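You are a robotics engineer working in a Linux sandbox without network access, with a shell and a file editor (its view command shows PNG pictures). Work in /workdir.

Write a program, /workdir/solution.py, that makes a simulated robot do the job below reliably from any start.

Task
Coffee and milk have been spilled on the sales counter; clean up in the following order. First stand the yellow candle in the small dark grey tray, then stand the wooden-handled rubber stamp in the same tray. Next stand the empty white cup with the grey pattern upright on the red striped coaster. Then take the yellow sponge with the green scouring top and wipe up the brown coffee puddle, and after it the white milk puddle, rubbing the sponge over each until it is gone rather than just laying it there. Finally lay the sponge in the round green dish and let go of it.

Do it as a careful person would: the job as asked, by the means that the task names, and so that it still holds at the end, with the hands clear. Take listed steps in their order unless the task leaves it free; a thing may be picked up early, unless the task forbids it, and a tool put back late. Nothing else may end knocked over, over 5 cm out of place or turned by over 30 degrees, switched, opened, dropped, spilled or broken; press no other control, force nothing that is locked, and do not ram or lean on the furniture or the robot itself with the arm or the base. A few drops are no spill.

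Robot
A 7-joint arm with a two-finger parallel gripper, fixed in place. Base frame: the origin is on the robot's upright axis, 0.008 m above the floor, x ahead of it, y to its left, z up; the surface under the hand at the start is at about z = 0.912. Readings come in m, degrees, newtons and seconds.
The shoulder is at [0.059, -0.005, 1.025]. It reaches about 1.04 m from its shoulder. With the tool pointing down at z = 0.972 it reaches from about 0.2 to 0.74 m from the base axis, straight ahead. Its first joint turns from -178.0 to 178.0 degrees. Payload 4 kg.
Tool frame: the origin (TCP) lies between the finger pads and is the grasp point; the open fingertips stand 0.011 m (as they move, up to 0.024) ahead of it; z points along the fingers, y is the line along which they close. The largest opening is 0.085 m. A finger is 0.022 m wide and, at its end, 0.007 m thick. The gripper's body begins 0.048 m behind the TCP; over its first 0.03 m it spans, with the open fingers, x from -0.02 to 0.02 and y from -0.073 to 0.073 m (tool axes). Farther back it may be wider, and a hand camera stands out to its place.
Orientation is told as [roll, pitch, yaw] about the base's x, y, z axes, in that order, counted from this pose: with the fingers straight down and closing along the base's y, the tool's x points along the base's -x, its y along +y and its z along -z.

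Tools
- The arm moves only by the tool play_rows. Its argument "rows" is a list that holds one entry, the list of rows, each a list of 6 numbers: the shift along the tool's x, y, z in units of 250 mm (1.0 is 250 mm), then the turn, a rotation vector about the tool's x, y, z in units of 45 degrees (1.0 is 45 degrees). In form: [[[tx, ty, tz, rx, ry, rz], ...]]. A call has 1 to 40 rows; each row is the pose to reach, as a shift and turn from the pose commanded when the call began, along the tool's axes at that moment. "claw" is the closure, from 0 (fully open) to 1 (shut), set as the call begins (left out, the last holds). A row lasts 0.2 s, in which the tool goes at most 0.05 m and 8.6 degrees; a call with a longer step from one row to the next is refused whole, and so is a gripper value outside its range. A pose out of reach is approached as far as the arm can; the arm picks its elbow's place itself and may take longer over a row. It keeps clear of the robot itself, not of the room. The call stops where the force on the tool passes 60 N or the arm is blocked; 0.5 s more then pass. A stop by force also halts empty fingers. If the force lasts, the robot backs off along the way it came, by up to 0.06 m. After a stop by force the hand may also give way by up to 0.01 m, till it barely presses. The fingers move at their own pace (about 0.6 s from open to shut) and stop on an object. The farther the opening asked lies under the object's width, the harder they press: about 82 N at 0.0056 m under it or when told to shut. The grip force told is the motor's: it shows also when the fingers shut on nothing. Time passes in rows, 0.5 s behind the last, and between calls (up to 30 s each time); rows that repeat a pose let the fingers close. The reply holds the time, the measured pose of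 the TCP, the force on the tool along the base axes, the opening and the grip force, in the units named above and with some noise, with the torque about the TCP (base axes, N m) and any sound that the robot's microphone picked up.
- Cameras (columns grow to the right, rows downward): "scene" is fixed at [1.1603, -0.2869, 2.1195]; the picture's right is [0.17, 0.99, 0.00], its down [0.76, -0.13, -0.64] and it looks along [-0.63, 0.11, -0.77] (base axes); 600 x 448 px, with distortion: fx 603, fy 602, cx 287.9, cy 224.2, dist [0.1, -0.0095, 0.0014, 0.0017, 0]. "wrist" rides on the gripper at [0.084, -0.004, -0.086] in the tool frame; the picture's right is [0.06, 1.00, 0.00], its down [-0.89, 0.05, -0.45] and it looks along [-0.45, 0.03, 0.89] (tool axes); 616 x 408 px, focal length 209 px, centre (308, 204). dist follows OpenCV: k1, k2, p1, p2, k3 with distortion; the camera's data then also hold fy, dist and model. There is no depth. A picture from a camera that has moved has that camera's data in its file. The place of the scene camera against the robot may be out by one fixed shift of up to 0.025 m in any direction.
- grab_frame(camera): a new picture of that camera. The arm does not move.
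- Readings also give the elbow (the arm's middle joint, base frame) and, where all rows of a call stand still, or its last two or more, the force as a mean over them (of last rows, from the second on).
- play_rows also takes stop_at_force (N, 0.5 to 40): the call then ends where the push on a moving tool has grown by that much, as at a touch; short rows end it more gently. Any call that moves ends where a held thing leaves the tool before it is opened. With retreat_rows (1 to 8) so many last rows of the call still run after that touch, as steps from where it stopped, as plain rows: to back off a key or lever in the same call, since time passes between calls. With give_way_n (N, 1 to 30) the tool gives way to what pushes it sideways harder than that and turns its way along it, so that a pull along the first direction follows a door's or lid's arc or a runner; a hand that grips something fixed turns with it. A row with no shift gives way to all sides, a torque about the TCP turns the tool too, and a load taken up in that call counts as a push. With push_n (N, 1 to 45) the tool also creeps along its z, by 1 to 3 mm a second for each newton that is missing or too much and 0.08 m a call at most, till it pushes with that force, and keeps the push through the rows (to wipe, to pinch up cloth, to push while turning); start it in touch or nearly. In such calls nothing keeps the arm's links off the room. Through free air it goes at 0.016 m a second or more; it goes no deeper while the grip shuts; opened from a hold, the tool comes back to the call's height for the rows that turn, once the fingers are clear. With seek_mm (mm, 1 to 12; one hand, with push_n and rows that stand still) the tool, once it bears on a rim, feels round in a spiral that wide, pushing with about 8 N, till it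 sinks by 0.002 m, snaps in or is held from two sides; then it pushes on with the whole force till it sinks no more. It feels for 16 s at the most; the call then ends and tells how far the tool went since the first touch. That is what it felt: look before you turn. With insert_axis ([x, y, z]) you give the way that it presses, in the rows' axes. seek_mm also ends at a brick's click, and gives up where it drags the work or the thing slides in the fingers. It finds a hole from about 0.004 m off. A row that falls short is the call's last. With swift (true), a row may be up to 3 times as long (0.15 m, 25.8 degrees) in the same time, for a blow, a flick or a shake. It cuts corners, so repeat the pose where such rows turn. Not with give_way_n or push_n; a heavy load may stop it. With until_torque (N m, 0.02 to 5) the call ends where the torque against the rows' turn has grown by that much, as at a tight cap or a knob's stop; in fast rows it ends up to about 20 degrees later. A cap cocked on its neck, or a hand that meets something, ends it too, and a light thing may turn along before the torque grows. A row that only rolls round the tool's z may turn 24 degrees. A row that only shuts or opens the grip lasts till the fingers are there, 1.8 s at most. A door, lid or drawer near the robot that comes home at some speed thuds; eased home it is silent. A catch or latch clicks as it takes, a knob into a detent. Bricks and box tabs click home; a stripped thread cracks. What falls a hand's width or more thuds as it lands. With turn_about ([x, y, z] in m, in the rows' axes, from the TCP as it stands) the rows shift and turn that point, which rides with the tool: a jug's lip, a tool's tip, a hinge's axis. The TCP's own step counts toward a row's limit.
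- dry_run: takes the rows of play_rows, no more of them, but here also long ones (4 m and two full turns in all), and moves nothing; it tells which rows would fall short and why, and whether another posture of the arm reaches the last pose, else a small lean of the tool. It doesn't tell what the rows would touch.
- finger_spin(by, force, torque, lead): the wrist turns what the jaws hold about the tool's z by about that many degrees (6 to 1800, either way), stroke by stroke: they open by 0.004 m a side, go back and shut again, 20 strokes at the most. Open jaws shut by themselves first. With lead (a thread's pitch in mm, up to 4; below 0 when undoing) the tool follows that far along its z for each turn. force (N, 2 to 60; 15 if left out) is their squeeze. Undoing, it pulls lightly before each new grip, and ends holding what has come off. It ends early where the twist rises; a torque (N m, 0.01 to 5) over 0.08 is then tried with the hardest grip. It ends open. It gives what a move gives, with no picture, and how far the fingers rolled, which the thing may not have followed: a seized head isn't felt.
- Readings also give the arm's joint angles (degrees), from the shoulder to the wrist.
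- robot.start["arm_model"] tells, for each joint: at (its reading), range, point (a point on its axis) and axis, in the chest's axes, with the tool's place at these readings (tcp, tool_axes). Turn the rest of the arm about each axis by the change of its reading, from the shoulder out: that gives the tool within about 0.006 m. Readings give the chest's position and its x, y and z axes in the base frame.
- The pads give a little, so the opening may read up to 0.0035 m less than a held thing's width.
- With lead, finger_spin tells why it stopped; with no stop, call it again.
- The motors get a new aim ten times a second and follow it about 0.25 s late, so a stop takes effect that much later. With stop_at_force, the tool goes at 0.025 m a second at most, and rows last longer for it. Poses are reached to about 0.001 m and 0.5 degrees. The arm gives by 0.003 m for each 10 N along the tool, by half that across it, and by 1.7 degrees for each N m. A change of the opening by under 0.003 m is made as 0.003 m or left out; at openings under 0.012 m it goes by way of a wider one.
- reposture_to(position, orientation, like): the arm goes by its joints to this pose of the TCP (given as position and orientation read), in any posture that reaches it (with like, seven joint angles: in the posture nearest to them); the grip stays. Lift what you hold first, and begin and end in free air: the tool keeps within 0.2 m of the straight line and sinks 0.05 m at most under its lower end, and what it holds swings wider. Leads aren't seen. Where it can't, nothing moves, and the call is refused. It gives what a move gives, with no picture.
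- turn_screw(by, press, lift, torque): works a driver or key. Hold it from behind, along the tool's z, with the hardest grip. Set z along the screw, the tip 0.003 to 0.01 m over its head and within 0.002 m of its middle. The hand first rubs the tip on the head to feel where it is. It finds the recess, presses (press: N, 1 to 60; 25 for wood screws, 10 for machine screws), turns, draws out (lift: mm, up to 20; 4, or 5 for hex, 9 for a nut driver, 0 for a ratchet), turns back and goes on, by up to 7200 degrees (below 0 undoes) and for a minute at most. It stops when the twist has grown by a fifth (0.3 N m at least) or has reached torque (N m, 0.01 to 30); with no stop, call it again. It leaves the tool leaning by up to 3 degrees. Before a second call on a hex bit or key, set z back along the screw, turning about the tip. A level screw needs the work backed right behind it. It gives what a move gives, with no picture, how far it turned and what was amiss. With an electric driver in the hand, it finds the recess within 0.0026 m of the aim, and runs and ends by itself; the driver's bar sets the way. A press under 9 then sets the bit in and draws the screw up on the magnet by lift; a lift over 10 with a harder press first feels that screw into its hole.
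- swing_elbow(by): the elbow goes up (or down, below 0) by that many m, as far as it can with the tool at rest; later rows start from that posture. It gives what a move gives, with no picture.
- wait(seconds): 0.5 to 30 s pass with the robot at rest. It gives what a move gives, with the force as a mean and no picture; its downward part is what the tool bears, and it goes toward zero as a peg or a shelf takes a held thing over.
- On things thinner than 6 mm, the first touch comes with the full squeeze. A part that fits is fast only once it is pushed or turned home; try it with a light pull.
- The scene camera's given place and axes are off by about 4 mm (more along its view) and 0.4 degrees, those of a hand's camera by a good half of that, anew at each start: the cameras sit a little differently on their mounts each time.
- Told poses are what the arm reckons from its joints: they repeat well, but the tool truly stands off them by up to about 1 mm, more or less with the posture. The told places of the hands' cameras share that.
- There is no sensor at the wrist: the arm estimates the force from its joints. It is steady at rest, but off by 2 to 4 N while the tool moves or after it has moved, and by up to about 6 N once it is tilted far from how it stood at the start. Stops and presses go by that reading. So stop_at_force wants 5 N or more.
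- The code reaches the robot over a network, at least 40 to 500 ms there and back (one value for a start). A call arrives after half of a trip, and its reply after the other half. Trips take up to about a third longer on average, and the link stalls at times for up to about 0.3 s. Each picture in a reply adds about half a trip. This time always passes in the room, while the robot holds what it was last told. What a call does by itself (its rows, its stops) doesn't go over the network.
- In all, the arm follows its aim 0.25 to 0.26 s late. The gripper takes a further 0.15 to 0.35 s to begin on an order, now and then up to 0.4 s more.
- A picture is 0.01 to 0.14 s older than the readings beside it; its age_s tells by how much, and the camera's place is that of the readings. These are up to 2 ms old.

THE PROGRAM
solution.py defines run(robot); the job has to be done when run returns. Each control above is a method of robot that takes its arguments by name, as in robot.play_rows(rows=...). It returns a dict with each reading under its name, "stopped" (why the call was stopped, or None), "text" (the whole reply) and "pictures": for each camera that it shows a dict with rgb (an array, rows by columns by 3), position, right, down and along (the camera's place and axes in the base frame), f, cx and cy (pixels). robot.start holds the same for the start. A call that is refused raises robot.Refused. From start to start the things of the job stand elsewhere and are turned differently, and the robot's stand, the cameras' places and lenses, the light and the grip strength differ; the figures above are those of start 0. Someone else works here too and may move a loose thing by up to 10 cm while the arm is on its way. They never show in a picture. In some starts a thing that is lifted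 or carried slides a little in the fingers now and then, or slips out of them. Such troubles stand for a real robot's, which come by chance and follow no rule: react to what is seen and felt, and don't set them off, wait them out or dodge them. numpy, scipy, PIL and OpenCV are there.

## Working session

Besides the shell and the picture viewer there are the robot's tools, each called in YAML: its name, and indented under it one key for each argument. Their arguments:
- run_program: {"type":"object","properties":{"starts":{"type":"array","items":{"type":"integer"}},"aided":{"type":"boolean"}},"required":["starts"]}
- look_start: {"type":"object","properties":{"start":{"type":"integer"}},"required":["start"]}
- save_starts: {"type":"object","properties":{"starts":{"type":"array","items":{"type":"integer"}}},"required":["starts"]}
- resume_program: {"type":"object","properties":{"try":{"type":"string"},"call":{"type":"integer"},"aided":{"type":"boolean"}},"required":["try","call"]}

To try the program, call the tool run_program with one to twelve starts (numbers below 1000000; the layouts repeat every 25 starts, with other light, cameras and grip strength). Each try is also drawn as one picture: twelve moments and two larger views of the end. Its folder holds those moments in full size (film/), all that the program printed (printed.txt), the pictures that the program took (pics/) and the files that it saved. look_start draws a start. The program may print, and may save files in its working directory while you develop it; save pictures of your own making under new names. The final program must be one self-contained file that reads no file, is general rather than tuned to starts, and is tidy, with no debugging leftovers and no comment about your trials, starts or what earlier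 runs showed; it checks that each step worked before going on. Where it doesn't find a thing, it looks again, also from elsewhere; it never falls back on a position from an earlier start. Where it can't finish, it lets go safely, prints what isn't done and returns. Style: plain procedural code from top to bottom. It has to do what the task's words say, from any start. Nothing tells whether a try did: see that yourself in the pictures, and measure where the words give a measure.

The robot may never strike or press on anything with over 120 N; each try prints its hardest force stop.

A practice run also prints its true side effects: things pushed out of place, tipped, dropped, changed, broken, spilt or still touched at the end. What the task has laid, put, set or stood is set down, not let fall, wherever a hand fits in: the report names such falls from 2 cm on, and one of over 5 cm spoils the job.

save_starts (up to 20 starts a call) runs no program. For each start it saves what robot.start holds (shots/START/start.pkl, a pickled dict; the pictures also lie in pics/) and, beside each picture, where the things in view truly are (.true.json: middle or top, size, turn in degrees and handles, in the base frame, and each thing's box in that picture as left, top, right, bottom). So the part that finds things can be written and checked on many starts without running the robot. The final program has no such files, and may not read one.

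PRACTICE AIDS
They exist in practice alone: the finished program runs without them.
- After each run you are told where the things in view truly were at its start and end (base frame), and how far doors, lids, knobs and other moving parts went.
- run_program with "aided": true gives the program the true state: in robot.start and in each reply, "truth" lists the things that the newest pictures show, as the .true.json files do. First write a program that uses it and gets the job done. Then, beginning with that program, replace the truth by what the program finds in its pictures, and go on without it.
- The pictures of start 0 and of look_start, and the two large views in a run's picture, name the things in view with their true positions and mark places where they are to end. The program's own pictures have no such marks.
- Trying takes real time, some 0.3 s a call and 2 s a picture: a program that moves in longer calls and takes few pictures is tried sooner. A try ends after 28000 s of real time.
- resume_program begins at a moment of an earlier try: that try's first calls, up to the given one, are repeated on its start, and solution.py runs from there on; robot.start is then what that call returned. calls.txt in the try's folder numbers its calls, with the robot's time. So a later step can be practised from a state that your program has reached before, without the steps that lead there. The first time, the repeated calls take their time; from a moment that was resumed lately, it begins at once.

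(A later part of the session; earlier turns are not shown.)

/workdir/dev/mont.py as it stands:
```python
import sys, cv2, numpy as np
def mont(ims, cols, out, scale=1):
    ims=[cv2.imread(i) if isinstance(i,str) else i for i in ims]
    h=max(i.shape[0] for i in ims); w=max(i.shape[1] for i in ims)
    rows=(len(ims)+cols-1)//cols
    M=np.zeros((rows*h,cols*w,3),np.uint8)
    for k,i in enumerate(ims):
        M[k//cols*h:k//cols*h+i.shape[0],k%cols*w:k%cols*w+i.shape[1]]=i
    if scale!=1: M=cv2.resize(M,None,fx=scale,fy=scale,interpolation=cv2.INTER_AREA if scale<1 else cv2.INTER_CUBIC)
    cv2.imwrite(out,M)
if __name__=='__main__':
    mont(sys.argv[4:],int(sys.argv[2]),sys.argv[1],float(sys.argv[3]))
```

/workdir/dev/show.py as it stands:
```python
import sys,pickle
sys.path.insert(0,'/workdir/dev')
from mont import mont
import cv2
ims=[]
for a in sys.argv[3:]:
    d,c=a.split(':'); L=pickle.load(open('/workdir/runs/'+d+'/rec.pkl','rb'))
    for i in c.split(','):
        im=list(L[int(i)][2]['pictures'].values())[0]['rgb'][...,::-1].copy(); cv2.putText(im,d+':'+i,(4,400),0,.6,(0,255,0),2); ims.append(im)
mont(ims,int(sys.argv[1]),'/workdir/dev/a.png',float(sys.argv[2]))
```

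```bash
cd /workdir && sed -n 354,710p dev/main.py
```

```text
def edges_and_colour(views, name, xy, z, cell):
    """On a level plane: edges that the views agree on (by doubled angle), the thing's colour, and what is seen."""
    edges = np.zeros(xy.shape, np.float32)
    colour, total = np.zeros((2, *xy.shape[:2]), np.float32)
    for view in views:
        seen, log, fits = from_above(view, xy, z, view["log"], coloured(view, name))
        above = float(view["position"][2] - z)
        weight = cv2.erode(seen, np.ones((5, 5))) / (1 + ((xy - view["position"][:2]) ** 2).sum(-1) / above ** 2) ** 2
        per_pixel = max(1.0, above / view["f"] / cell) / 8
        log = cv2.GaussianBlur(log, (0, 0), 0.7)
        dx, dy = cv2.Sobel(log, -1, 1, 0, scale=per_pixel), cv2.Sobel(log, -1, 0, 1, scale=per_pixel)
        xx, yy, mixed = (dx * dx).sum(-1), (dy * dy).sum(-1), (dx * dy).sum(-1)
        edges += np.dstack([xx - yy, 2 * mixed]) * (weight / (cv2.dilate(xx + yy, None) + 0.03 ** 2))[..., None]
        colour += fits * weight
        total += weight
    return edges / (total[..., None] + 0.01), colour / (total + 0.01), total / (total + 0.01)


def template(length, width, yaw, cell):
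    """Kernels of an outline: its line, its normal's direction, its inside, and the stretch that each cell is on."""
    xy = grid((0, 0), np.hypot(length, np.max(width)) / 2 + 3 * cell, cell)
    if not np.any(width):
        distance, normal = np.linalg.norm(xy, axis=-1) - length / 2, np.arctan2(xy[..., 1], xy[..., 0])
        stretch = np.floor(normal / np.pi * 3) % 6
    else:
        u, v = xy @ unit(yaw), xy @ unit(yaw + 90)
        stations = np.linspace(-length / 2, length / 2, np.size(width))
        behind, ahead = (np.interp(u + step, stations, np.ravel(width) / 2) for step in (-0.001, 0.001))
        slope = np.arctan2(ahead - behind, 0.002)
        past_end, past_side = np.abs(u) - length / 2, (np.abs(v) - (behind + ahead) / 2) * np.cos(slope)
        distance = np.maximum(past_end, past_side)
        normal = np.radians(yaw) + (np.pi / 2 + np.sign(v) * slope) * (past_side > past_end)
        stretch = np.where(past_side > past_end, 2 + (v > 0), u > 0)
    return np.exp(-0.5 * (distance / (0.7 * cell)) ** 2), normal, (distance < 0) / (distance < 0).sum(), stretch


def spread(image, kernel):
    return cv2.filter2D(image, -1, kernel.astype(np.float32), borderType=cv2.BORDER_CONSTANT)


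def match(views, name, foot, middle, span, cell, yaws, scales, all_round):
    """For places round the middle, the best (score, yaw, scale). With all_round, every stretch has to show."""
    xy = grid(middle, span + OUTLINES[name][-1][1] * 0.8, cell)
    layers = [edges_and_colour(views, name, xy, foot + height, cell) for height, _, _ in OUTLINES[name]]
    best = np.zeros((*xy.shape[:2], 3))
    for yaw, scale in itertools.product(yaws if OUTLINES[name][-1][2] else [0], scales):
        outline, colour = [], []
        for (_, length, width), (edges, fits, seen) in zip(OUTLINES[name], layers):
            line, normal, inside, stretch = template(length * scale, np.multiply(width or 0, scale), yaw, cell)
            for part in [line * (stretch == k) for k in np.unique(stretch)] if all_round else [line]:
                part = part / part.sum()
                shown = spread(edges[..., 0], part * np.cos(2 * normal)) + spread(edges[..., 1], part * np.sin(2 * normal))
                outline.append(np.log(np.clip(shown + 0.2 * (1 - spread(seen, part)), 0.02, 0.6)))
            colour.append(spread(fits, inside) / np.maximum(spread(seen, inside), 0.2))
        score = np.exp(np.mean(outline, 0)) * np.minimum(np.mean(colour, 0) / 0.8, 1)
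        better = score > best[..., 0]
        best[better, 0], best[better, 1:] = score[better], (yaw, scale)
    best[np.abs(xy - middle).max(-1) > span] = 0
    return xy, best


def search_cell(name):
    return float(np.interp(OUTLINES[name][-1][1], (0.078, 0.09, 0.2, 0.3), (0.0025, 0.004, 0.004, 0.006)))


def foot_height(job, name, xy):
    """The height of what a thing at that place stands on."""
    for holder, height in INSIDE_HEIGHT.items():
        if name not in INSIDE_HEIGHT and holder in job["things"] and outside_by(xy, job["things"][holder]) < 0:
            return job["counter"] + height
    return job["counter"]


def uncluttered(job, views, name):
    """The views without the things that stand in the named holder."""
    if name not in INSIDE_HEIGHT:
        return views
    bodies = [corners(job, other) for other in GRASPS if other != job["held"] and depth_in(job, other, name) > 0]
    return [hiding(view, bodies) for view in views]


def depth_in(job, name, holder):
    """How far the thing's middle was last seen inside the holder's edge."""
    if name not in job["things"] or holder not in job["things"]:
        return -np.inf
    return -outside_by(job["things"][name]["xy"], job["things"][holder])


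def refine(job, views, name, guess):
    views = uncluttered(job, views, name)
    xy, fits = match(views, name, foot_height(job, name, guess["xy"]), guess["xy"], 0.009, search_cell(name) / 2,
                     guess["yaw"] + np.arange(-6, 7, 1.5), guess["scale"] + np.array([-0.03, 0, 0.03]), True)
    at = np.unravel_index(fits[..., 0].argmax(), xy.shape[:2])
    score, yaw, scale = fits[at]
    return {"shape": name, "xy": xy[at].astype(float), "yaw": yaw, "scale": scale if name == "tray" else 1.0, "score": score}


def find(job, views, name, middle=(0.35, 0.0), span=0.8):
    """The likeliest place of a thing on the counter, with its score."""
    scales = (0.93, 1.0, 1.07) if name == "tray" else (1.0,)
    yaws = range(0, 360 if np.ndim(OUTLINES[name][-1][2]) else 180, 6 if OUTLINES[name][-1][1] > 0.15 else 10)
    views = uncluttered(job, views, name)
    xy, fits = match(views, name, job["counter"], np.array(middle), span, search_cell(name), yaws, scales, False)
    fits[~on_map(job["top"], xy)] = 0
    found = [{"shape": name, "xy": np.array(middle), "yaw": 0.0, "scale": 1.0, "score": 0.0}]
    enough = 0.55 * fits[..., 0].max()
    while len(found) <= 10 and fits[..., 0].max() > enough:
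        at = np.unravel_index(fits[..., 0].argmax(), xy.shape[:2])
        found.append(refine(job, views, name, {"xy": xy[at], "yaw": fits[at][1], "scale": fits[at][2]}))
        fits[np.linalg.norm(xy - xy[at], axis=-1) < 0.025] = 0
    return max(found, key=lambda thing: thing["score"])


def sweep(job):
    """Pictures of the whole counter, from near and far in turn."""
    views = []
    for k, angle in enumerate(np.linspace(-75, 75, 11) * (1 if bearing(here(job)) < 0 else -1)):
        travel(job, around(angle, 0.33, 1.22, 10) if k % 2 else around(angle, 0.45, 1.25, 27))
        views.append(snap(job))
    return views


def locate(job, name):
    """Look for a thing where it was last seen, then from either side, then over the whole counter."""
    xy = job["things"][name]["xy"]
    for again in (False,) if job["held"] else (False, True):
        if again:
            guess = find(job, sweep(job), name)
            xy = guess["xy"] if guess["score"] > SURE / 2 else xy
        views = []
        for side in (0.12, -0.12) if job["held"] else (0, 0.07, -0.07):
            views.append(look_at(job, xy, side))
            found = find(job, views[-2:], name, xy, 0.14 + abs(side))
            if found["score"] > SURE and (side or np.linalg.norm(found["xy"] - xy) < 0.015):
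                job["things"][name] = found
                return found
    raise Trouble(f"the {name} was not found")


def counter_height(views):
    """The height at which the grain of the wood coincides in all views."""
    xy = grid((0.4, 0), 0.7, 0.004)
    images = [(view["log"][..., 1].copy(), coloured(view, "wood")) for view in views]

    def agreement(z):
        total = squares = count = 0
        for view, pair in zip(views, images):
            seen, log, wood = from_above(view, xy, z, *pair)
            use = cv2.erode(seen, np.ones((7, 7))) * (cv2.blur(wood, (9, 9)) > 0.4)
            grain = np.tanh((log - cv2.GaussianBlur(log, (0, 0), 2)) / 0.02) * use
            total, squares, count = total + grain, squares + grain ** 2, count + use
        return (total ** 2 - squares).sum() / (squares * (count - 1)).sum()

    z = max(np.arange(0.86, 0.98, 0.004), key=agreement)
    return float(max(z + np.linspace(-0.003, 0.003, 7), key=agreement))


def height_bound(job, views):
    """How high things on the map can be at most: a line of sight that ends on bare wood passes over them."""
    heights = np.arange(0, 0.165, 0.01)
    free = np.zeros((len(heights), *MAP.shape[:2]), bool)
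    for view in views:
        wood = cv2.morphologyEx(coloured(view, "wood") * view["seen"], cv2.MORPH_OPEN, np.ones((5, 5)))
        for k, height in enumerate(heights):
            free[k] |= from_above(view, MAP, job["counter"] + height, wood)[1] > 0.9
    clear = free[:-3] & free[1:-2] & free[2:-1] & free[3:]
    clear[-1] = True
    return heights[clear.argmax(0)].astype(np.float32)


def colour_share(job, views, name, xy):
    """For places on the counter, the share of the views that show that colour there."""
    layers = np.array([from_above(view, xy, job["counter"], coloured(view, name) * view["seen"]) for view in views])
    return layers[:, 1].sum(0) / (layers[:, 0].sum(0) + 0.01)


def open_counter(job):
    """The part of the counter's top that neither the register nor a thing of the job takes up."""
    free = cv2.erode(job["top"].astype(np.uint8), disc(0.02)) > 0
    for name, thing in job["things"].items():
        free &= outside_by(MAP, thing) > 0.008
    return free


def find_puddle(job, views, name):
    """As a layer of the map, the patch of that colour most like a puddle: broad, on bare wood, near the register."""
    wet = ((colour_share(job, views, name, MAP) > 0.45) & open_counter(job)).astype(np.uint8)
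    wet = cv2.morphologyEx(cv2.morphologyEx(wet, cv2.MORPH_CLOSE, disc(0.005)), cv2.MORPH_OPEN, disc(0.01))
    wood = colour_share(job, views, "wood", MAP)
    best, most = np.zeros_like(wet), 0.45
    for contour in cv2.findContours(wet, cv2.RETR_EXTERNAL, cv2.CHAIN_APPROX_SIMPLE)[0]:
        patch = cv2.fillConvexPoly(np.zeros_like(wet), cv2.convexHull(contour), 1)
        points, rim = MAP[patch > 0], cv2.dilate(patch, disc(0.025)) > cv2.dilate(patch, disc(0.005))
        breadth = min(cv2.distanceTransform(patch, cv2.DIST_L2, 3).max() * MAP_CELL / 0.028, 1)
        nearness = np.interp(np.linalg.norm(points.mean(0) - job["register"]), (0.35, 0.7), (1, 0.3))
        score = wood[rim].mean() * wet[patch > 0].mean() * breadth ** 2 * nearness
        if score > most and np.ptp(points, axis=0).max() < 0.15:
            best, most = patch, score
    return best


def residue(job, views, name):
    """The points in and near a puddle's place that still show its colour, from wherever they are seen."""
    xy = grid(MAP[job["puddles"][name] > 0].mean(0), 0.09, 0.002)
    near = on_map(cv2.dilate(job["puddles"][name], disc(0.012)) * open_counter(job), xy)
    wet = (colour_share(job, views, name, xy) > 0.85) * near
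    return xy[cv2.morphologyEx(wet, cv2.MORPH_OPEN, np.ones((2, 2))) > 0]


def take_posture(job):
    """Rise and bring the arm into the posture it works in: elbow up, wrist in the middle of its range."""
    start = here(job)
    move(job, within_reach(raised(start, max(1.2 - start[2], 0))), claw=0.0)
    pose = around(bearing(start), 0.4, 1.25, 25)
    orientation = Rotation.from_matrix(tool_axes(pose) @ FINGERS_DOWN).as_euler("xyz", degrees=True)
    job["reading"] = job["robot"].reposture_to(position=pose[:3].tolist(), orientation=orientation.tolist(),
                                               like=[float(pose[3]), 0, 0, 70, 0, 90, 0])


def survey(job, views):
    """Map the counter: its height, the fixtures, the things and the puddles."""
    job["counter"] = counter_height(views)
    keypad = find(job, views, "keypad")
    if keypad["score"] < 0.12:
        raise Trouble("the cash register was not found")
    job["register"] = keypad["xy"]
    inward = min((wrap(keypad["yaw"] + turn) for turn in (-90, 90)), key=lambda a: abs(a - bearing(keypad["xy"])))
    depth, across = ((MAP - keypad["xy"]) @ unit(inward + turn) for turn in (0, 90))
    wood = colour_share(job, views, "wood", MAP) > 0.7
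    edge = np.percentile(depth[wood & (np.abs(across) < 0.5) & (depth > -0.45)], 1)
    fixtures = np.zeros(depth.shape, np.float32)
    for front, back, half_width, height in REGISTER:
        fixtures[(depth > front) & (depth < back) & (np.abs(across) < half_width)] = height
    job["top"] = (depth > edge - 0.01) & (fixtures == 0)
    for name in (*INSIDE_HEIGHT, *GRASPS):
        job["things"][name] = find(job, views, name)
    unexplained = open_counter(job) & (depth > edge + 0.02)
    for name in ("coffee", "milk"):
        job["puddles"][name] = find_puddle(job, views, name)
        unexplained &= cv2.dilate(job["puddles"][name], disc(0.02)) == 0
    others = cv2.morphologyEx(height_bound(job, views) * unexplained, cv2.MORPH_OPEN, disc(0.01))
    job["fixtures"] = np.maximum(fixtures, np.where(others > 0, np.maximum(others, 0.05), 0)).astype(np.float32)


# Planning

def obstacles(job, *but):
    """The heights on the counter without the named things, grown by several margins: (margin, heights)."""
    heights = job["fixtures"].copy()
    for name, puddle in job["puddles"].items():
        heights = np.maximum(heights, puddle * np.float32(0 if name in but else 0.003))
    for name, thing in job["things"].items():
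        if name not in but and thing["score"] > 0:
            top = foot_height(job, name, thing["xy"]) - job["counter"] + TOPS[thing["shape"]]
            heights = np.maximum(heights, np.float32(top) * (outside_by(MAP, thing) < 0.002))
    return [(margin, cv2.dilate(heights, disc(margin))) for margin in (0.005, 0.01, 0.02, 0.035)]


def clear_heights(job, poses):
    """For each pose, the lowest height at which the hand and what it holds stay clear of what is under them."""
    layer = obstacles(job, job["held"])[1][1]
    points = np.vstack([hand_points(job["reading"]["grip_width"])] + ([job["grasp"]["corners"]] if job["held"] else []))
    turned = np.array([points @ tool_axes(pose).T + [*pose[:2], 0] for pose in poses])
    return job["counter"] + CLEARANCE + (on_map(layer, turned) - turned[..., 2]).max(1)


def crowding(job, heights, points):
    """A cost for points (in the last two axes) that come near obstacles; from about 10 on they may touch."""
    cost = 0
    for (margin, layer), weight in zip(heights, (3000, 500, 80, 15)):
        under = on_map(layer, points)
        depth = np.where(under > 0, under + margin + job["counter"] - points[..., 2], 0).max(-1)
        cost = cost + weight * (np.clip(depth, 0, 0.01) + 0.1 * np.maximum(depth, 0))
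    return cost


def pose_cost(job, heights, points, pose):
    spare = min(spare_reach(pose), spare_reach(raised(pose, 0.07)))
    if spare < 0:
        return 1000 - 1000 * spare
    cramped = crowding(job, heights, pose[:3] + points @ tool_axes(pose).T)
    cramped += 3 * sum(np.all(np.abs(pose - failed) < (0.01, 0.01, 0.01, 25, 5, 3)) for failed in job["failed"])
    return cramped + 15 * max(0.08 - spare, 0) + (abs(pose[3] - bearing(pose)) / 150) ** 2 + (pose[5] / 5) ** 2


def hand_pose(job, name, xy, heading, lean, roll=0):
    """The hand's pose at a thing that stands at xy. A rolled hand also keeps a little to the side it leans to."""
    return np.array([*xy - 0.0004 * roll * unit(heading + 90), foot_height(job, name, xy) + GRASPS[name][0], heading, lean, roll])


def spots(job, name, holder):
    """Where the thing may be set down, the best place first: in the tray a free end, else the middle."""
    place = job["things"][holder]
    if holder != "tray":
        return [place["xy"]]
    reach = place["scale"] * OUTLINES["tray"][0][1] / 2 - (0.048 if name == "candle" else 0.053)
    ends = [place["xy"] + side * reach * unit(place["yaw"]) for side in (-1, 1)]
    other = "stamp" if name == "candle" else "candle"
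    ends.sort(key=lambda end: -np.linalg.norm(end - job["things"][other]["xy"]))
    return ends[:1] if depth_in(job, other, "tray") > 0 else ends


def cheapest(choices):
    return min(choices, key=lambda choice: choice[0])


def roomy_places(job, heights):
    """A few places within easy reach where the counter is bare the farthest round, the best first."""
    room = cv2.distanceTransform((job["top"] & (heights[0][1] == 0)).astype(np.uint8), cv2.DIST_L2, 3)
    room *= np.abs(np.linalg.norm(MAP - SHOULDER[:2], axis=-1) - 0.49) < 0.16
    room *= np.linalg.norm(MAP - job["register"], axis=-1) < 0.55
    places = []
    for _ in range(6):
        places.append(MAP.reshape(-1, 2)[room.argmax()].astype(float))
        room *= np.linalg.norm(MAP - places[-1], axis=-1) > 0.05
    return places


def plan_release(job, name, places, lean, heights):
    """The cheapest (cost, pose) at which to stand a thing on one of the places, with the hand leaning so."""
    points = hand_points(GRASPS[name][1])
    poses = [(rank, hand_pose(job, name, xy, bearing(xy) + turn, lean)) for rank, xy in enumerate(places) for turn in TURNS]
    return cheapest((2 * rank + pose_cost(job, heights, points, pose), pose) for rank, pose in poses)


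def plan_grasp(job, name, holder):
    """The grasp that leaves the most room and reach, both here and where the thing is to go."""
    thing, points = job["things"][name], hand_points(GRASPS[name][1])
    heights, at_holder = obstacles(job, name), obstacles(job, name, holder)
    headings, leans, rolls = bearing(thing["xy"]) + np.arange(-150, 151, 10), (0, 10, 20, 30, 40), (0,)
    if name == "sponge":
        headings, leans, rolls = thing["yaw"] + np.arange(-360, 361, 180), (0, 10, 20, 30), range(-10, 11, 5)
    choices = []
    for lean in leans:
        later = plan_release(job, name, spots(job, name, holder), lean, at_holder)[0]
        later += (lean / (10 if name == "sponge" else 40)) ** 2
        poses = [hand_pose(job, name, thing["xy"], heading, lean, roll) for heading in headings for roll in rolls]
        choices += [(later + pose_cost(job, heights, points, pose), pose) for pose in poses]
    return dict(zip(("cost", "pose"), cheapest(choices)))


def lying_grasps(job, name, xy, yaw, heights):
    """Each (cost, pose, lean at which it would be upright) for taking a thing that lies at xy, its top towards yaw."""
    points = hand_points(GRASPS[name][1])
    height = OUTLINES["lying " + name][0][0]
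    middle = np.array([*xy + LYING_GRASPS[name] * unit(yaw), foot_height(job, name, xy) + height])
    grasps = []
    for about, lean in itertools.product((0, 180), range(-30, 61, 10)):
        pose = np.array([*middle, bearing(xy) + wrap(yaw + about - bearing(xy)), lean, 0])
        pose[:3] -= max(0.004, (0.029 - height) / np.cos(np.radians(min(lean, 30)))) * tool_axes(pose)[:, 2]
        grasps.append((pose_cost(job, heights, points, pose) + (lean / 40) ** 2, pose, lean + 90 - about))
    return grasps


def plan_righting(job, name):
    """A grasp of a lying thing and the pose at which to let go again: upright, or else lying more handily."""
    thing, heights = job["things"][name], obstacles(job, name)
```

run_program:
  starts: [0,3,4,5]
  aided: true

```text
start 0: the program ran to its end; ended at 255 s after 104 calls; force stops 0; side effects: sale candle tipped; stamp tipped; dye cup tipped; counter sponge was laid on the spill, not wiped over it; picture: runs/016_start0/film.png
truly, at the start (base frame, m): beeswax candle middle [-0.011, -0.56, 0.957], turned 170.0 degrees; jewellery tray middle [0.076, -0.614, 0.919], turned -115.0 degrees; rubber stamp middle [0.176, -0.433, 0.951], turned -62.0 degrees; white dye cup middle [0.557, -0.108, 0.95], turned 135.0 degrees; felted coaster middle [0.597, 0.233, 0.915], turned 134.0 degrees; sponge middle [0.433, -0.098, 0.928]; glazed dish middle [0.525, 0.062, 0.927], turned 123.0 degrees; cash register zero key middle [0.474, -0.264, 1.035], slid to -0.0 (shut 0.0, open 0.006); cash register two key middle [0.503, -0.288, 1.035], slid to -0.0 (shut 0.0, open 0.006); cash register one key middle [0.529, -0.257, 1.035], slid to -0.0 (shut 0.0, open 0.006); cash register three key middle [0.478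, -0.319, 1.035], slid to -0.0 (shut 0.0, open 0.006); cash register open key middle [0.415, -0.357, 1.035], slid to -0.0 (shut 0.0, open 0.006); cash register five key middle [0.533, -0.312, 1.035], slid to -0.0 (shut 0.0, open 0.006); cash register four key middle [0.558, -0.282, 1.035], slid to -0.0 (shut 0.0, open 0.006); cash register six key middle [0.507, -0.343, 1.035], slid to -0.0 (shut 0.0, open 0.006); cash register void key middle [0.453, -0.389, 1.035], slid to -0.0 (shut 0.0, open 0.006)
truly, at the end (base frame, m): beeswax candle middle [0.07, -0.437, 0.94], turned 122.0 degrees; jewellery tray middle [0.076, -0.614, 0.919], turned -115.0 degrees; rubber stamp middle [0.194, -0.422, 0.927], turned 119.0 degrees; white dye cup middle [0.578, -0.107, 0.946], turned 26.0 degrees; felted coaster middle [0.597, 0.233, 0.915], turned 134.0 degrees; sponge middle [0.433, -0.098, 0.928]; glazed dish middle [0.525, 0.062, 0.927], turned 123.0 degrees; cash register one key middle [0.529, -0.257, 1.035], slid to -0.0 (shut 0.0, open 0.006); cash register zero key middle [0.474, -0.264, 1.035], slid to -0.0 (shut 0.0, open 0.006); cash register four key middle [0.558, -0.282, 1.035], slid to -0.0 (shut 0.0, open 0.006); cash register two key middle [0.503, -0.288, 1.035], slid to -0.0 (shut 0.0, open 0.006); cash register five key middle [0.533, -0.312, 1.035], slid to -0.0 (shut 0.0, open 0.006); cash register seven key middle [0.587, -0.306, 1.035], slid to -0.0 (shut 0.0, open 0.006); cash register three key middle [0.478, -0.319, 1.035], slid to -0.0 (shut 0.0, open 0.006); receipt printer lid middle [0.773, -0.135, 1.022], turned to -0.0 degrees (shut 0.0, open 95.0); cash register eight key middle [0.562, -0.337, 1.035], slid to -0.0 (shut 0.0, open 0.006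)
truly, parts that move: cash register zero key slides from 0 (shut) to 6 (open) mm: -0 at the start, -0 to -0 on the way, -0 at the end; cash register two key slides from 0 (shut) to 6 (open) mm: -0 at the start, -0 to -0 on the way, -0 at the end; cash register one key slides from 0 (shut) to 6 (open) mm: -0 at the start, -0 to -0 on the way, -0 at the end; cash register three key slides from 0 (shut) to 6 (open) mm: -0 at the start, -0 to -0 on the way, -0 at the end; cash register open key slides from 0 (shut) to 6 (open) mm: -0 at the start, -0 to -0 on the way, -0 at the end; cash register five key slides from 0 (shut) to 6 (open) mm: -0 at the start, -0 to -0 on the way, -0 at the end; cash register four key slides from 0 (shut) to 6 (open) mm: -0 at the start, -0 to -0 on the way, -0 at the end; cash register six key slides from 0 (shut) to 6 (open) mm: -0 at the start, -0 to -0 on the way, -0 at the end

start 3: the program ran to its end; ended at 361 s after 131 calls; force stops 0; side effects: sale candle tipped; dye cup tipped; counter sponge was laid on the spill, not wiped over it; picture: runs/016_start3/film.png
truly, at the start (base frame, m): beeswax candle middle [0.327, -0.349, 0.969], turned -112.0 degrees; jewellery tray middle [0.416, -0.464, 0.933], turned -2.0 degrees; rubber stamp middle [0.462, -0.291, 0.963], turned -30.0 degrees; white dye cup middle [0.55, 0.234, 0.962], turned 167.0 degrees; felted coaster middle [0.448, 0.527, 0.927], turned -174.0 degrees; sponge middle [0.407, 0.194, 0.94]; glazed dish middle [0.441, 0.359, 0.939], turned -165.0 degrees; cash register zero key middle [0.571, 0.062, 1.048], slid to -0.0 (shut 0.0, open 0.006); cash register one key middle [0.611, 0.1, 1.048], slid to -0.0 (shut 0.0, open 0.006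); cash register two key middle [0.608, 0.06, 1.048], slid to -0.0 (shut 0.0, open 0.006); cash register three key middle [0.606, 0.02, 1.048], slid to -0.0 (shut 0.0, open 0.006); cash register open key middle [0.578, -0.048, 1.048], slid to -0.0 (shut 0.0, open 0.006); cash register four key middle [0.649, 0.098, 1.048], slid to -0.0 (shut 0.0, open 0.006); cash register five key middle [0.646, 0.058, 1.048], slid to -0.0 (shut 0.0, open 0.006); cash register six key middle [0.644, 0.018, 1.048], slid to -0.0 (shut 0.0, open 0.006); cash register cash key middle [0.574, -0.113, 1.048], slid to -0.0 (shut 0.0, open 0.006)
truly, at the end (base frame, m): beeswax candle middle [0.349, -0.322, 0.952], turned 117.0 degrees; jewellery tray middle [0.416, -0.464, 0.933], turned -2.0 degrees; rubber stamp middle [0.416, -0.299, 0.963], turned -61.0 degrees; white dye cup middle [0.584, 0.241, 0.958], turned 47.0 degrees; felted coaster middle [0.448, 0.527, 0.927], turned -174.0 degrees; sponge middle [0.407, 0.194, 0.94]; glazed dish middle [0.441, 0.359, 0.939], turned -165.0 degrees; receipt printer lid middle [0.735, 0.343, 1.034], turned to -0.0 degrees (shut 0.0, open 95.0); receipt printer middle [0.71, 0.345, 0.974], turned -93.0 degrees; cash register one key middle [0.611, 0.1, 1.048], slid to -0.0 (shut 0.0, open 0.006); spare till roll middle [0.551, 0.55, 0.949], turned 137.0 degrees; cash register four key middle [0.649, 0.098, 1.048], slid to -0.0 (shut 0.0, open 0.006); cash register seven key middle [0.687, 0.096, 1.048], slid to -0.0 (shut 0.0, open 0.006); cash register zero key middle [0.571, 0.062, 1.048], slid to -0.0 (shut 0.0, open 0.006); cash register two key middle [0.608, 0.06, 1.048], slid to -0.0 (shut 0.0, open 0.006); cash register five key middle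 [0.646, 0.058, 1.048], slid to -0.0 (shut 0.0, open 0.006)
truly, parts that move: cash register zero key slides from 0 (shut) to 6 (open) mm: -0 at the start, -0 to -0 on the way, -0 at the end; cash register one key slides from 0 (shut) to 6 (open) mm: -0 at the start, -0 to -0 on the way, -0 at the end; cash register two key slides from 0 (shut) to 6 (open) mm: -0 at the start, -0 to -0 on the way, -0 at the end; cash register three key slides from 0 (shut) to 6 (open) mm: -0 at the start, -0 to -0 on the way, -0 at the end; cash register open key slides from 0 (shut) to 6 (open) mm: -0 at the start, -0 to -0 on the way, -0 at the end; cash register four key slides from 0 (shut) to 6 (open) mm: -0 at the start, -0 to -0 on the way, -0 at the end; cash register five key slides from 0 (shut) to 6 (open) mm: -0 at the start, -0 to -0 on the way, -0 at the end; cash register six key slides from 0 (shut) to 6 (open) mm: -0 at the start, -0 to -0 on the way, -0 at the end
Trouble: nothing bore the stamp.
Trouble: nothing bore the stamp.
Trouble: nothing bore the stamp.

start 4: the program ran to its end; ended at 236 s after 104 calls; force stops 0; side effects: sale candle tipped; stamp tipped; dye cup tipped; counter sponge was laid on the spill, not wiped over it; picture: runs/016_start4/film.png
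truly, at the start (base frame, m): beeswax candle middle [0.385, -0.238, 0.972], turned 2.0 degrees; jewellery tray middle [0.458, -0.363, 0.936], turned -12.0 degrees; rubber stamp middle [0.604, -0.203, 0.966], turned -149.0 degrees; white dye cup middle [0.579, 0.276, 0.965], turned -174.0 degrees; felted coaster middle [0.439, 0.559, 0.93], turned -168.0 degrees; sponge middle [0.416, 0.182, 0.943]; glazed dish middle [0.436, 0.396, 0.942], turned 175.0 degrees; cash register cash key middle [0.6, -0.063, 1.05], slid to -0.0 (shut 0.0, open 0.006); cash register open key middle [0.603, 0.002, 1.05], slid to -0.0 (shut 0.0, open 0.006); cash register card key middle [0.65, -0.065, 1.05], slid to -0.0 (shut 0.0, open 0.006); cash register void key middle [0.653, 0.0, 1.05], slid to -0.0 (shut 0.0, open 0.006); cash register zero key middle [0.594, 0.112, 1.05], slid to -0.0 (shut 0.0, open 0.006); cash register three key middle [0.63, 0.071, 1.05], slid to -0.0 (shut 0.0, open 0.006); cash register two key middle [0.632, 0.111, 1.05], slid to -0.0 (shut 0.0, open 0.006); cash register add key middle [0.703, -0.003, 1.05], slid to -0.0 (shut 0.0, open 0.006); cash register six key middle [0.668, 0.069, 1.05], slid to -0.0 (shut 0.0, open 0.006)
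truly, at the end (base frame, m): beeswax candle middle [0.399, -0.189, 0.955], turned 75.0 degrees; jewellery tray middle [0.458, -0.363, 0.936], turned -12.0 degrees; rubber stamp middle [0.524, -0.234, 0.949], turned -138.0 degrees; white dye cup middle [0.582, 0.304, 0.961], turned 91.0 degrees; felted coaster middle [0.439, 0.559, 0.93], turned -168.0 degrees; sponge middle [0.416, 0.182, 0.943]; glazed dish middle [0.436, 0.396, 0.942], turned 175.0 degrees; receipt printer lid middle [0.756, 0.395, 1.037], turned to -0.0 degrees (shut 0.0, open 95.0); receipt printer middle [0.731, 0.396, 0.977], turned -93.0 degrees; cash register one key middle [0.634, 0.151, 1.05], slid to -0.0 (shut 0.0, open 0.006); cash register four key middle [0.672, 0.149, 1.05], slid to -0.0 (shut 0.0, open 0.006); cash register seven key middle [0.71, 0.147, 1.05], slid to -0.0 (shut 0.0, open 0.006); cash register zero key middle [0.594, 0.112, 1.05], slid to -0.0 (shut 0.0, open 0.006); cash register two key middle [0.632, 0.111, 1.05], slid to -0.0 (shut 0.0, open 0.006); cash register five key middle [0.67, 0.109, 1.05], slid to -0.0 (shut 0.0, open 0.006); spare till roll middle [0.558, 0.653, 0.952], turned -179.0 degrees
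truly, parts that move: cash register cash key slides from 0 (shut) to 6 (open) mm: -0 at the start, -0 to -0 on the way, -0 at the end; cash register open key slides from 0 (shut) to 6 (open) mm: -0 at the start, -0 to -0 on the way, -0 at the end; cash register card key slides from 0 (shut) to 6 (open) mm: -0 at the start, -0 to -0 on the way, -0 at the end; cash register void key slides from 0 (shut) to 6 (open) mm: -0 at the start, -0 to -0 on the way, -0 at the end; cash register zero key slides from 0 (shut) to 6 (open) mm: -0 at the start, -0 to -0 on the way, -0 at the end; cash register three key slides from 0 (shut) to 6 (open) mm: -0 at the start, -0 to -0 on the way, -0 at the end; cash register two key slides from 0 (shut) to 6 (open) mm: -0 at the start, -0 to -0 on the way, -0 at the end; cash register add key slides from 0 (shut) to 6 (open) mm: -0 at the start, -0 to -0 on the way, -0 at the end

start 5: the program ran to its end; ended at 230 s after 105 calls; force stops 0; side effects: sale candle tipped; stamp tipped; dye cup tipped; counter sponge was laid on the spill, not wiped over it; picture: runs/016_start5/film.png
truly, at the start (base frame, m): beeswax candle middle [0.605, -0.247, 0.962], turned -114.0 degrees; jewellery tray middle [0.583, -0.465, 0.925], turned 86.0 degrees; rubber stamp middle [0.717, -0.268, 0.956], turned 178.0 degrees; white dye cup middle [0.703, 0.234, 0.955], turned 99.0 degrees; felted coaster middle [0.484, 0.486, 0.92], turned -179.0 degrees; sponge middle [0.551, 0.098, 0.934]; glazed dish middle [0.513, 0.328, 0.932], turned 168.0 degrees; cash register zero key middle [0.693, 0.058, 1.041], slid to -0.0 (shut 0.0, open 0.006); cash register open key middle [0.714, -0.051, 1.041], slid to -0.0 (shut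 0.0, open 0.006); cash register two key middle [0.731, 0.06, 1.041], slid to -0.0 (shut 0.0, open 0.006); cash register three key middle [0.734, 0.02, 1.041], slid to -0.0 (shut 0.0, open 0.006); cash register one key middle [0.729, 0.1, 1.041], slid to -0.0 (shut 0.0, open 0.006); cash register cash key middle [0.718, -0.116, 1.041], slid to -0.0 (shut 0.0, open 0.006); cash register void key middle [0.764, -0.048, 1.041], slid to -0.0 (shut 0.0, open 0.006); cash register five key middle [0.769, 0.062, 1.041], slid to -0.0 (shut 0.0, open 0.006); cash register six key middle [0.772, 0.023, 1.041], slid to -0.0 (shut 0.0, open 0.006)
truly, at the end (base frame, m): beeswax candle middle [0.582, -0.283, 0.945], turned 122.0 degrees; jewellery tray middle [0.583, -0.465, 0.925], turned 86.0 degrees; rubber stamp middle [0.475, -0.129, 0.94], turned -94.0 degrees; white dye cup middle [0.65, 0.246, 0.952], turned -111.0 degrees; felted coaster middle [0.484, 0.486, 0.92], turned -179.0 degrees; sponge middle [0.551, 0.098, 0.934]; glazed dish middle [0.513, 0.328, 0.932], turned 168.0 degrees; receipt printer lid middle [0.824, 0.356, 1.027], turned to -0.0 degrees (shut 0.0, open 95.0); receipt printer middle [0.799, 0.355, 0.967], turned -87.0 degrees; cash register one key middle [0.729, 0.1, 1.041], slid to -0.0 (shut 0.0, open 0.006); cash register four key middle [0.767, 0.102, 1.041], slid to -0.0 (shut 0.0, open 0.006); spare till roll middle [0.597, 0.575, 0.942], turned 133.0 degrees; cash register seven key middle [0.805, 0.105, 1.041], slid to -0.0 (shut 0.0, open 0.006); cash register zero key middle [0.693, 0.058, 1.041], slid to -0.0 (shut 0.0, open 0.006); cash register two key middle [0.731, 0.06, 1.041], slid to -0.0 (shut 0.0, open 0.006); cash register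 five key middle [0.769, 0.062, 1.041], slid to -0.0 (shut 0.0, open 0.006)
truly, parts that move: cash register zero key slides from 0 (shut) to 6 (open) mm: -0 at the start, -0 to -0 on the way, -0 at the end; cash register open key slides from 0 (shut) to 6 (open) mm: -0 at the start, -0 to -0 on the way, -0 at the end; cash register two key slides from 0 (shut) to 6 (open) mm: -0 at the start, -0 to -0 on the way, -0 at the end; cash register three key slides from 0 (shut) to 6 (open) mm: -0 at the start, -0 to -0 on the way, -0 at the end; cash register one key slides from 0 (shut) to 6 (open) mm: -0 at the start, -0 to -0 on the way, -0 at the end; cash register cash key slides from 0 (shut) to 6 (open) mm: -0 at the start, -0 to -0 on the way, -0 at the end; cash register void key slides from 0 (shut) to 6 (open) mm: -0 at the start, -0 to -0 on the way, -0 at the end; cash register five key slides from 0 (shut) to 6 (open) mm: -0 at the start, -0 to -0 on the way, -0 at the end
```

```bash
cd /workdir && sed -n 335,356p dev/main.py; for s in 0 3 4 5; do echo == $s; grep -n -E "grab|find |PRINT" runs/016_start$s/trace.txt | sed -n '20,200p' | cut -c1-200 | awk -F: '{$1="";print}' | tr '\n' ';' | sed 's/grab {camera=wrist}//g'; echo; done
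```

```text
def look_round(job, xy):
    """Pictures of a place from either side, so that glare and the hand's shadow lie differently in each."""
    return [look_at(job, xy, side) for side in ((-0.125, 0.125) if job["held"] else (-0.12, 0, 0.12))]


def coloured(view, name):
    low, high = np.array(COLOURS[name.split()[-1]], float).T
    return (cv2.inRange(view["tone"], low, high) > 0).astype(np.float32)


def from_above(view, xy, z, *images):
    """What is seen of a level plane, then each of the images laid out on that plane."""
    where = project(view, np.dstack([xy, np.full(xy.shape[:2], z, np.float32)])).clip(-9, 2000)
    return [cv2.remap(image, where, None, cv2.INTER_LINEAR) for image in (view["seen"], *images)]


# Finding things

def edges_and_colour(views, name, xy, z, cell):
    """On a level plane: edges that the views agree on (by doubled angle), the thing's colour, and what is seen."""
    edges = np.zeros(xy.shape, np.float32)
== 0
 32 ;    find candle -> {shape=candle xy=[-0.01, -0.56] yaw=0.000 scale=1.000 score=0.600}; 35 ; 45 ; 47 ; 49 ;    find lying candle -> {shape=lying candle xy=[0.071, -0.438] yaw=31.500 scale=1.000 score=0.393}; 51 ; 53 ; 55 ; 57 ; 59 ;    find stamp -> {shape=stamp xy=[0.177, -0.433] yaw=118.500 scale=1.000 score=0.354}; 62 ; 72 ; 74 ; 76 ;    find lying stamp -> {shape=lying stamp xy=[0.192, -0.423] yaw=207.000 scale=1.000 score=0.354}; 78 ; 80 ; 82 ;    find cup -> {shape=cup xy=[0.559, -0.109] yaw=0.000 scale=1.000 score=0.549}; 85 ; 96 ; 98 ; 100 ;    find lying cup -> {shape=lying cup xy=[0.582, -0.108] yaw=121.500 scale=1.000 score=0.434}; 102 ; 104 ;
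== 3
 32 ;    find candle -> {shape=candle xy=[0.325, -0.35] yaw=0.000 scale=1.000 score=0.589}; 35 ; 45 ; 47 ; 49 ;    find lying candle -> {shape=lying candle xy=[0.352, -0.322] yaw=28.500 scale=1.000 score=0.273}; 51 ; 53 ; 55 ; 57 ; 59 ;    find stamp -> {shape=stamp xy=[0.463, -0.292] yaw=154.000 scale=1.000 score=0.301}; 62 ; PRINT Trouble  nothing bore the stamp.; 74 ;    find stamp -> {shape=stamp xy=[0.442, -0.287] yaw=143.000 scale=1.000 score=0.339}; 76 ;    find stamp -> {shape=stamp xy=[0.443, -0.288] yaw=144.000 scale=1.000 score=0.342}; 79 ; PRINT Trouble  nothing bore the stamp.; 92 ;    find stamp -> {shape=stamp xy=[0.433, -0.297] yaw=131.500 scale=1.000 score=0.253}; 95 ; PRINT Trouble  nothing bore the stamp.; 109 ;    find cup -> {shape=cup xy=[0.551, 0.233] yaw=0.000 scale=1.000 score=0.542}; 112 ; 123 ; 125 ; 127 ;    find lying cup -> {shape=lying cup xy=[0.634, 0.349] yaw=-3.000 scale=1.000 score=0.378}; 129 ; 131 ;
== 4
 32 ;    find candle -> {shape=candle xy=[0.385, -0.237] yaw=0.000 scale=1.000 score=0.600}; 35 ; 45 ; 47 ; 49 ;    find lying candle -> {shape=lying candle xy=[0.399, -0.189] yaw=165.500 scale=1.000 score=0.419}; 51 ; 53 ; 55 ; 57 ; 59 ;    find stamp -> {shape=stamp xy=[0.605, -0.203] yaw=31.500 scale=1.000 score=0.338}; 62 ; 72 ; 74 ; 76 ;    find lying stamp -> {shape=lying stamp xy=[0.525, -0.24] yaw=208.500 scale=1.000 score=0.222}; 78 ; 80 ; 82 ;    find cup -> {shape=cup xy=[0.579, 0.275] yaw=0.000 scale=1.000 score=0.559}; 85 ; 96 ; 98 ; 100 ;    find lying cup -> {shape=lying cup xy=[0.666, 0.402] yaw=175.500 scale=1.000 score=0.333}; 102 ; 104 ;
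== 5
 32 ;    find candle -> {shape=candle xy=[0.601, -0.246] yaw=0.000 scale=1.000 score=0.591}; 35 ; 46 ; 48 ; 50 ;    find lying candle -> {shape=lying candle xy=[0.587, -0.28] yaw=34.500 scale=1.000 score=0.217}; 52 ; 54 ; 56 ; 58 ; 60 ;    find stamp -> {shape=stamp xy=[0.716, -0.266] yaw=0.000 scale=1.000 score=0.302}; 63 ; 73 ; 75 ; 77 ;    find lying stamp -> {shape=lying stamp xy=[0.52, -0.089] yaw=276.000 scale=1.000 score=0.151}; 79 ; 81 ; 83 ;    find cup -> {shape=cup xy=[0.701, 0.233] yaw=0.000 scale=1.000 score=0.566}; 86 ; 97 ; 99 ; 101 ;    find lying cup -> {shape=lying cup xy=[0.72, 0.349] yaw=4.500 scale=1.000 score=0.419}; 103 ; 105 ;
```

```bash
cd /workdir && python3 dev/show.py 3 0.85 016_start0:45,51,55,57,72,78,96,102 016_start3:45,51,55,57,123,129 016_start5:73 && cp dev/a.png dev/b.png && python3 dev/show.py 3 0.85 016_start4:51,55,57,72,78,102 016_start5:46,52,56,58,79,103
```

```text
(no output)
```

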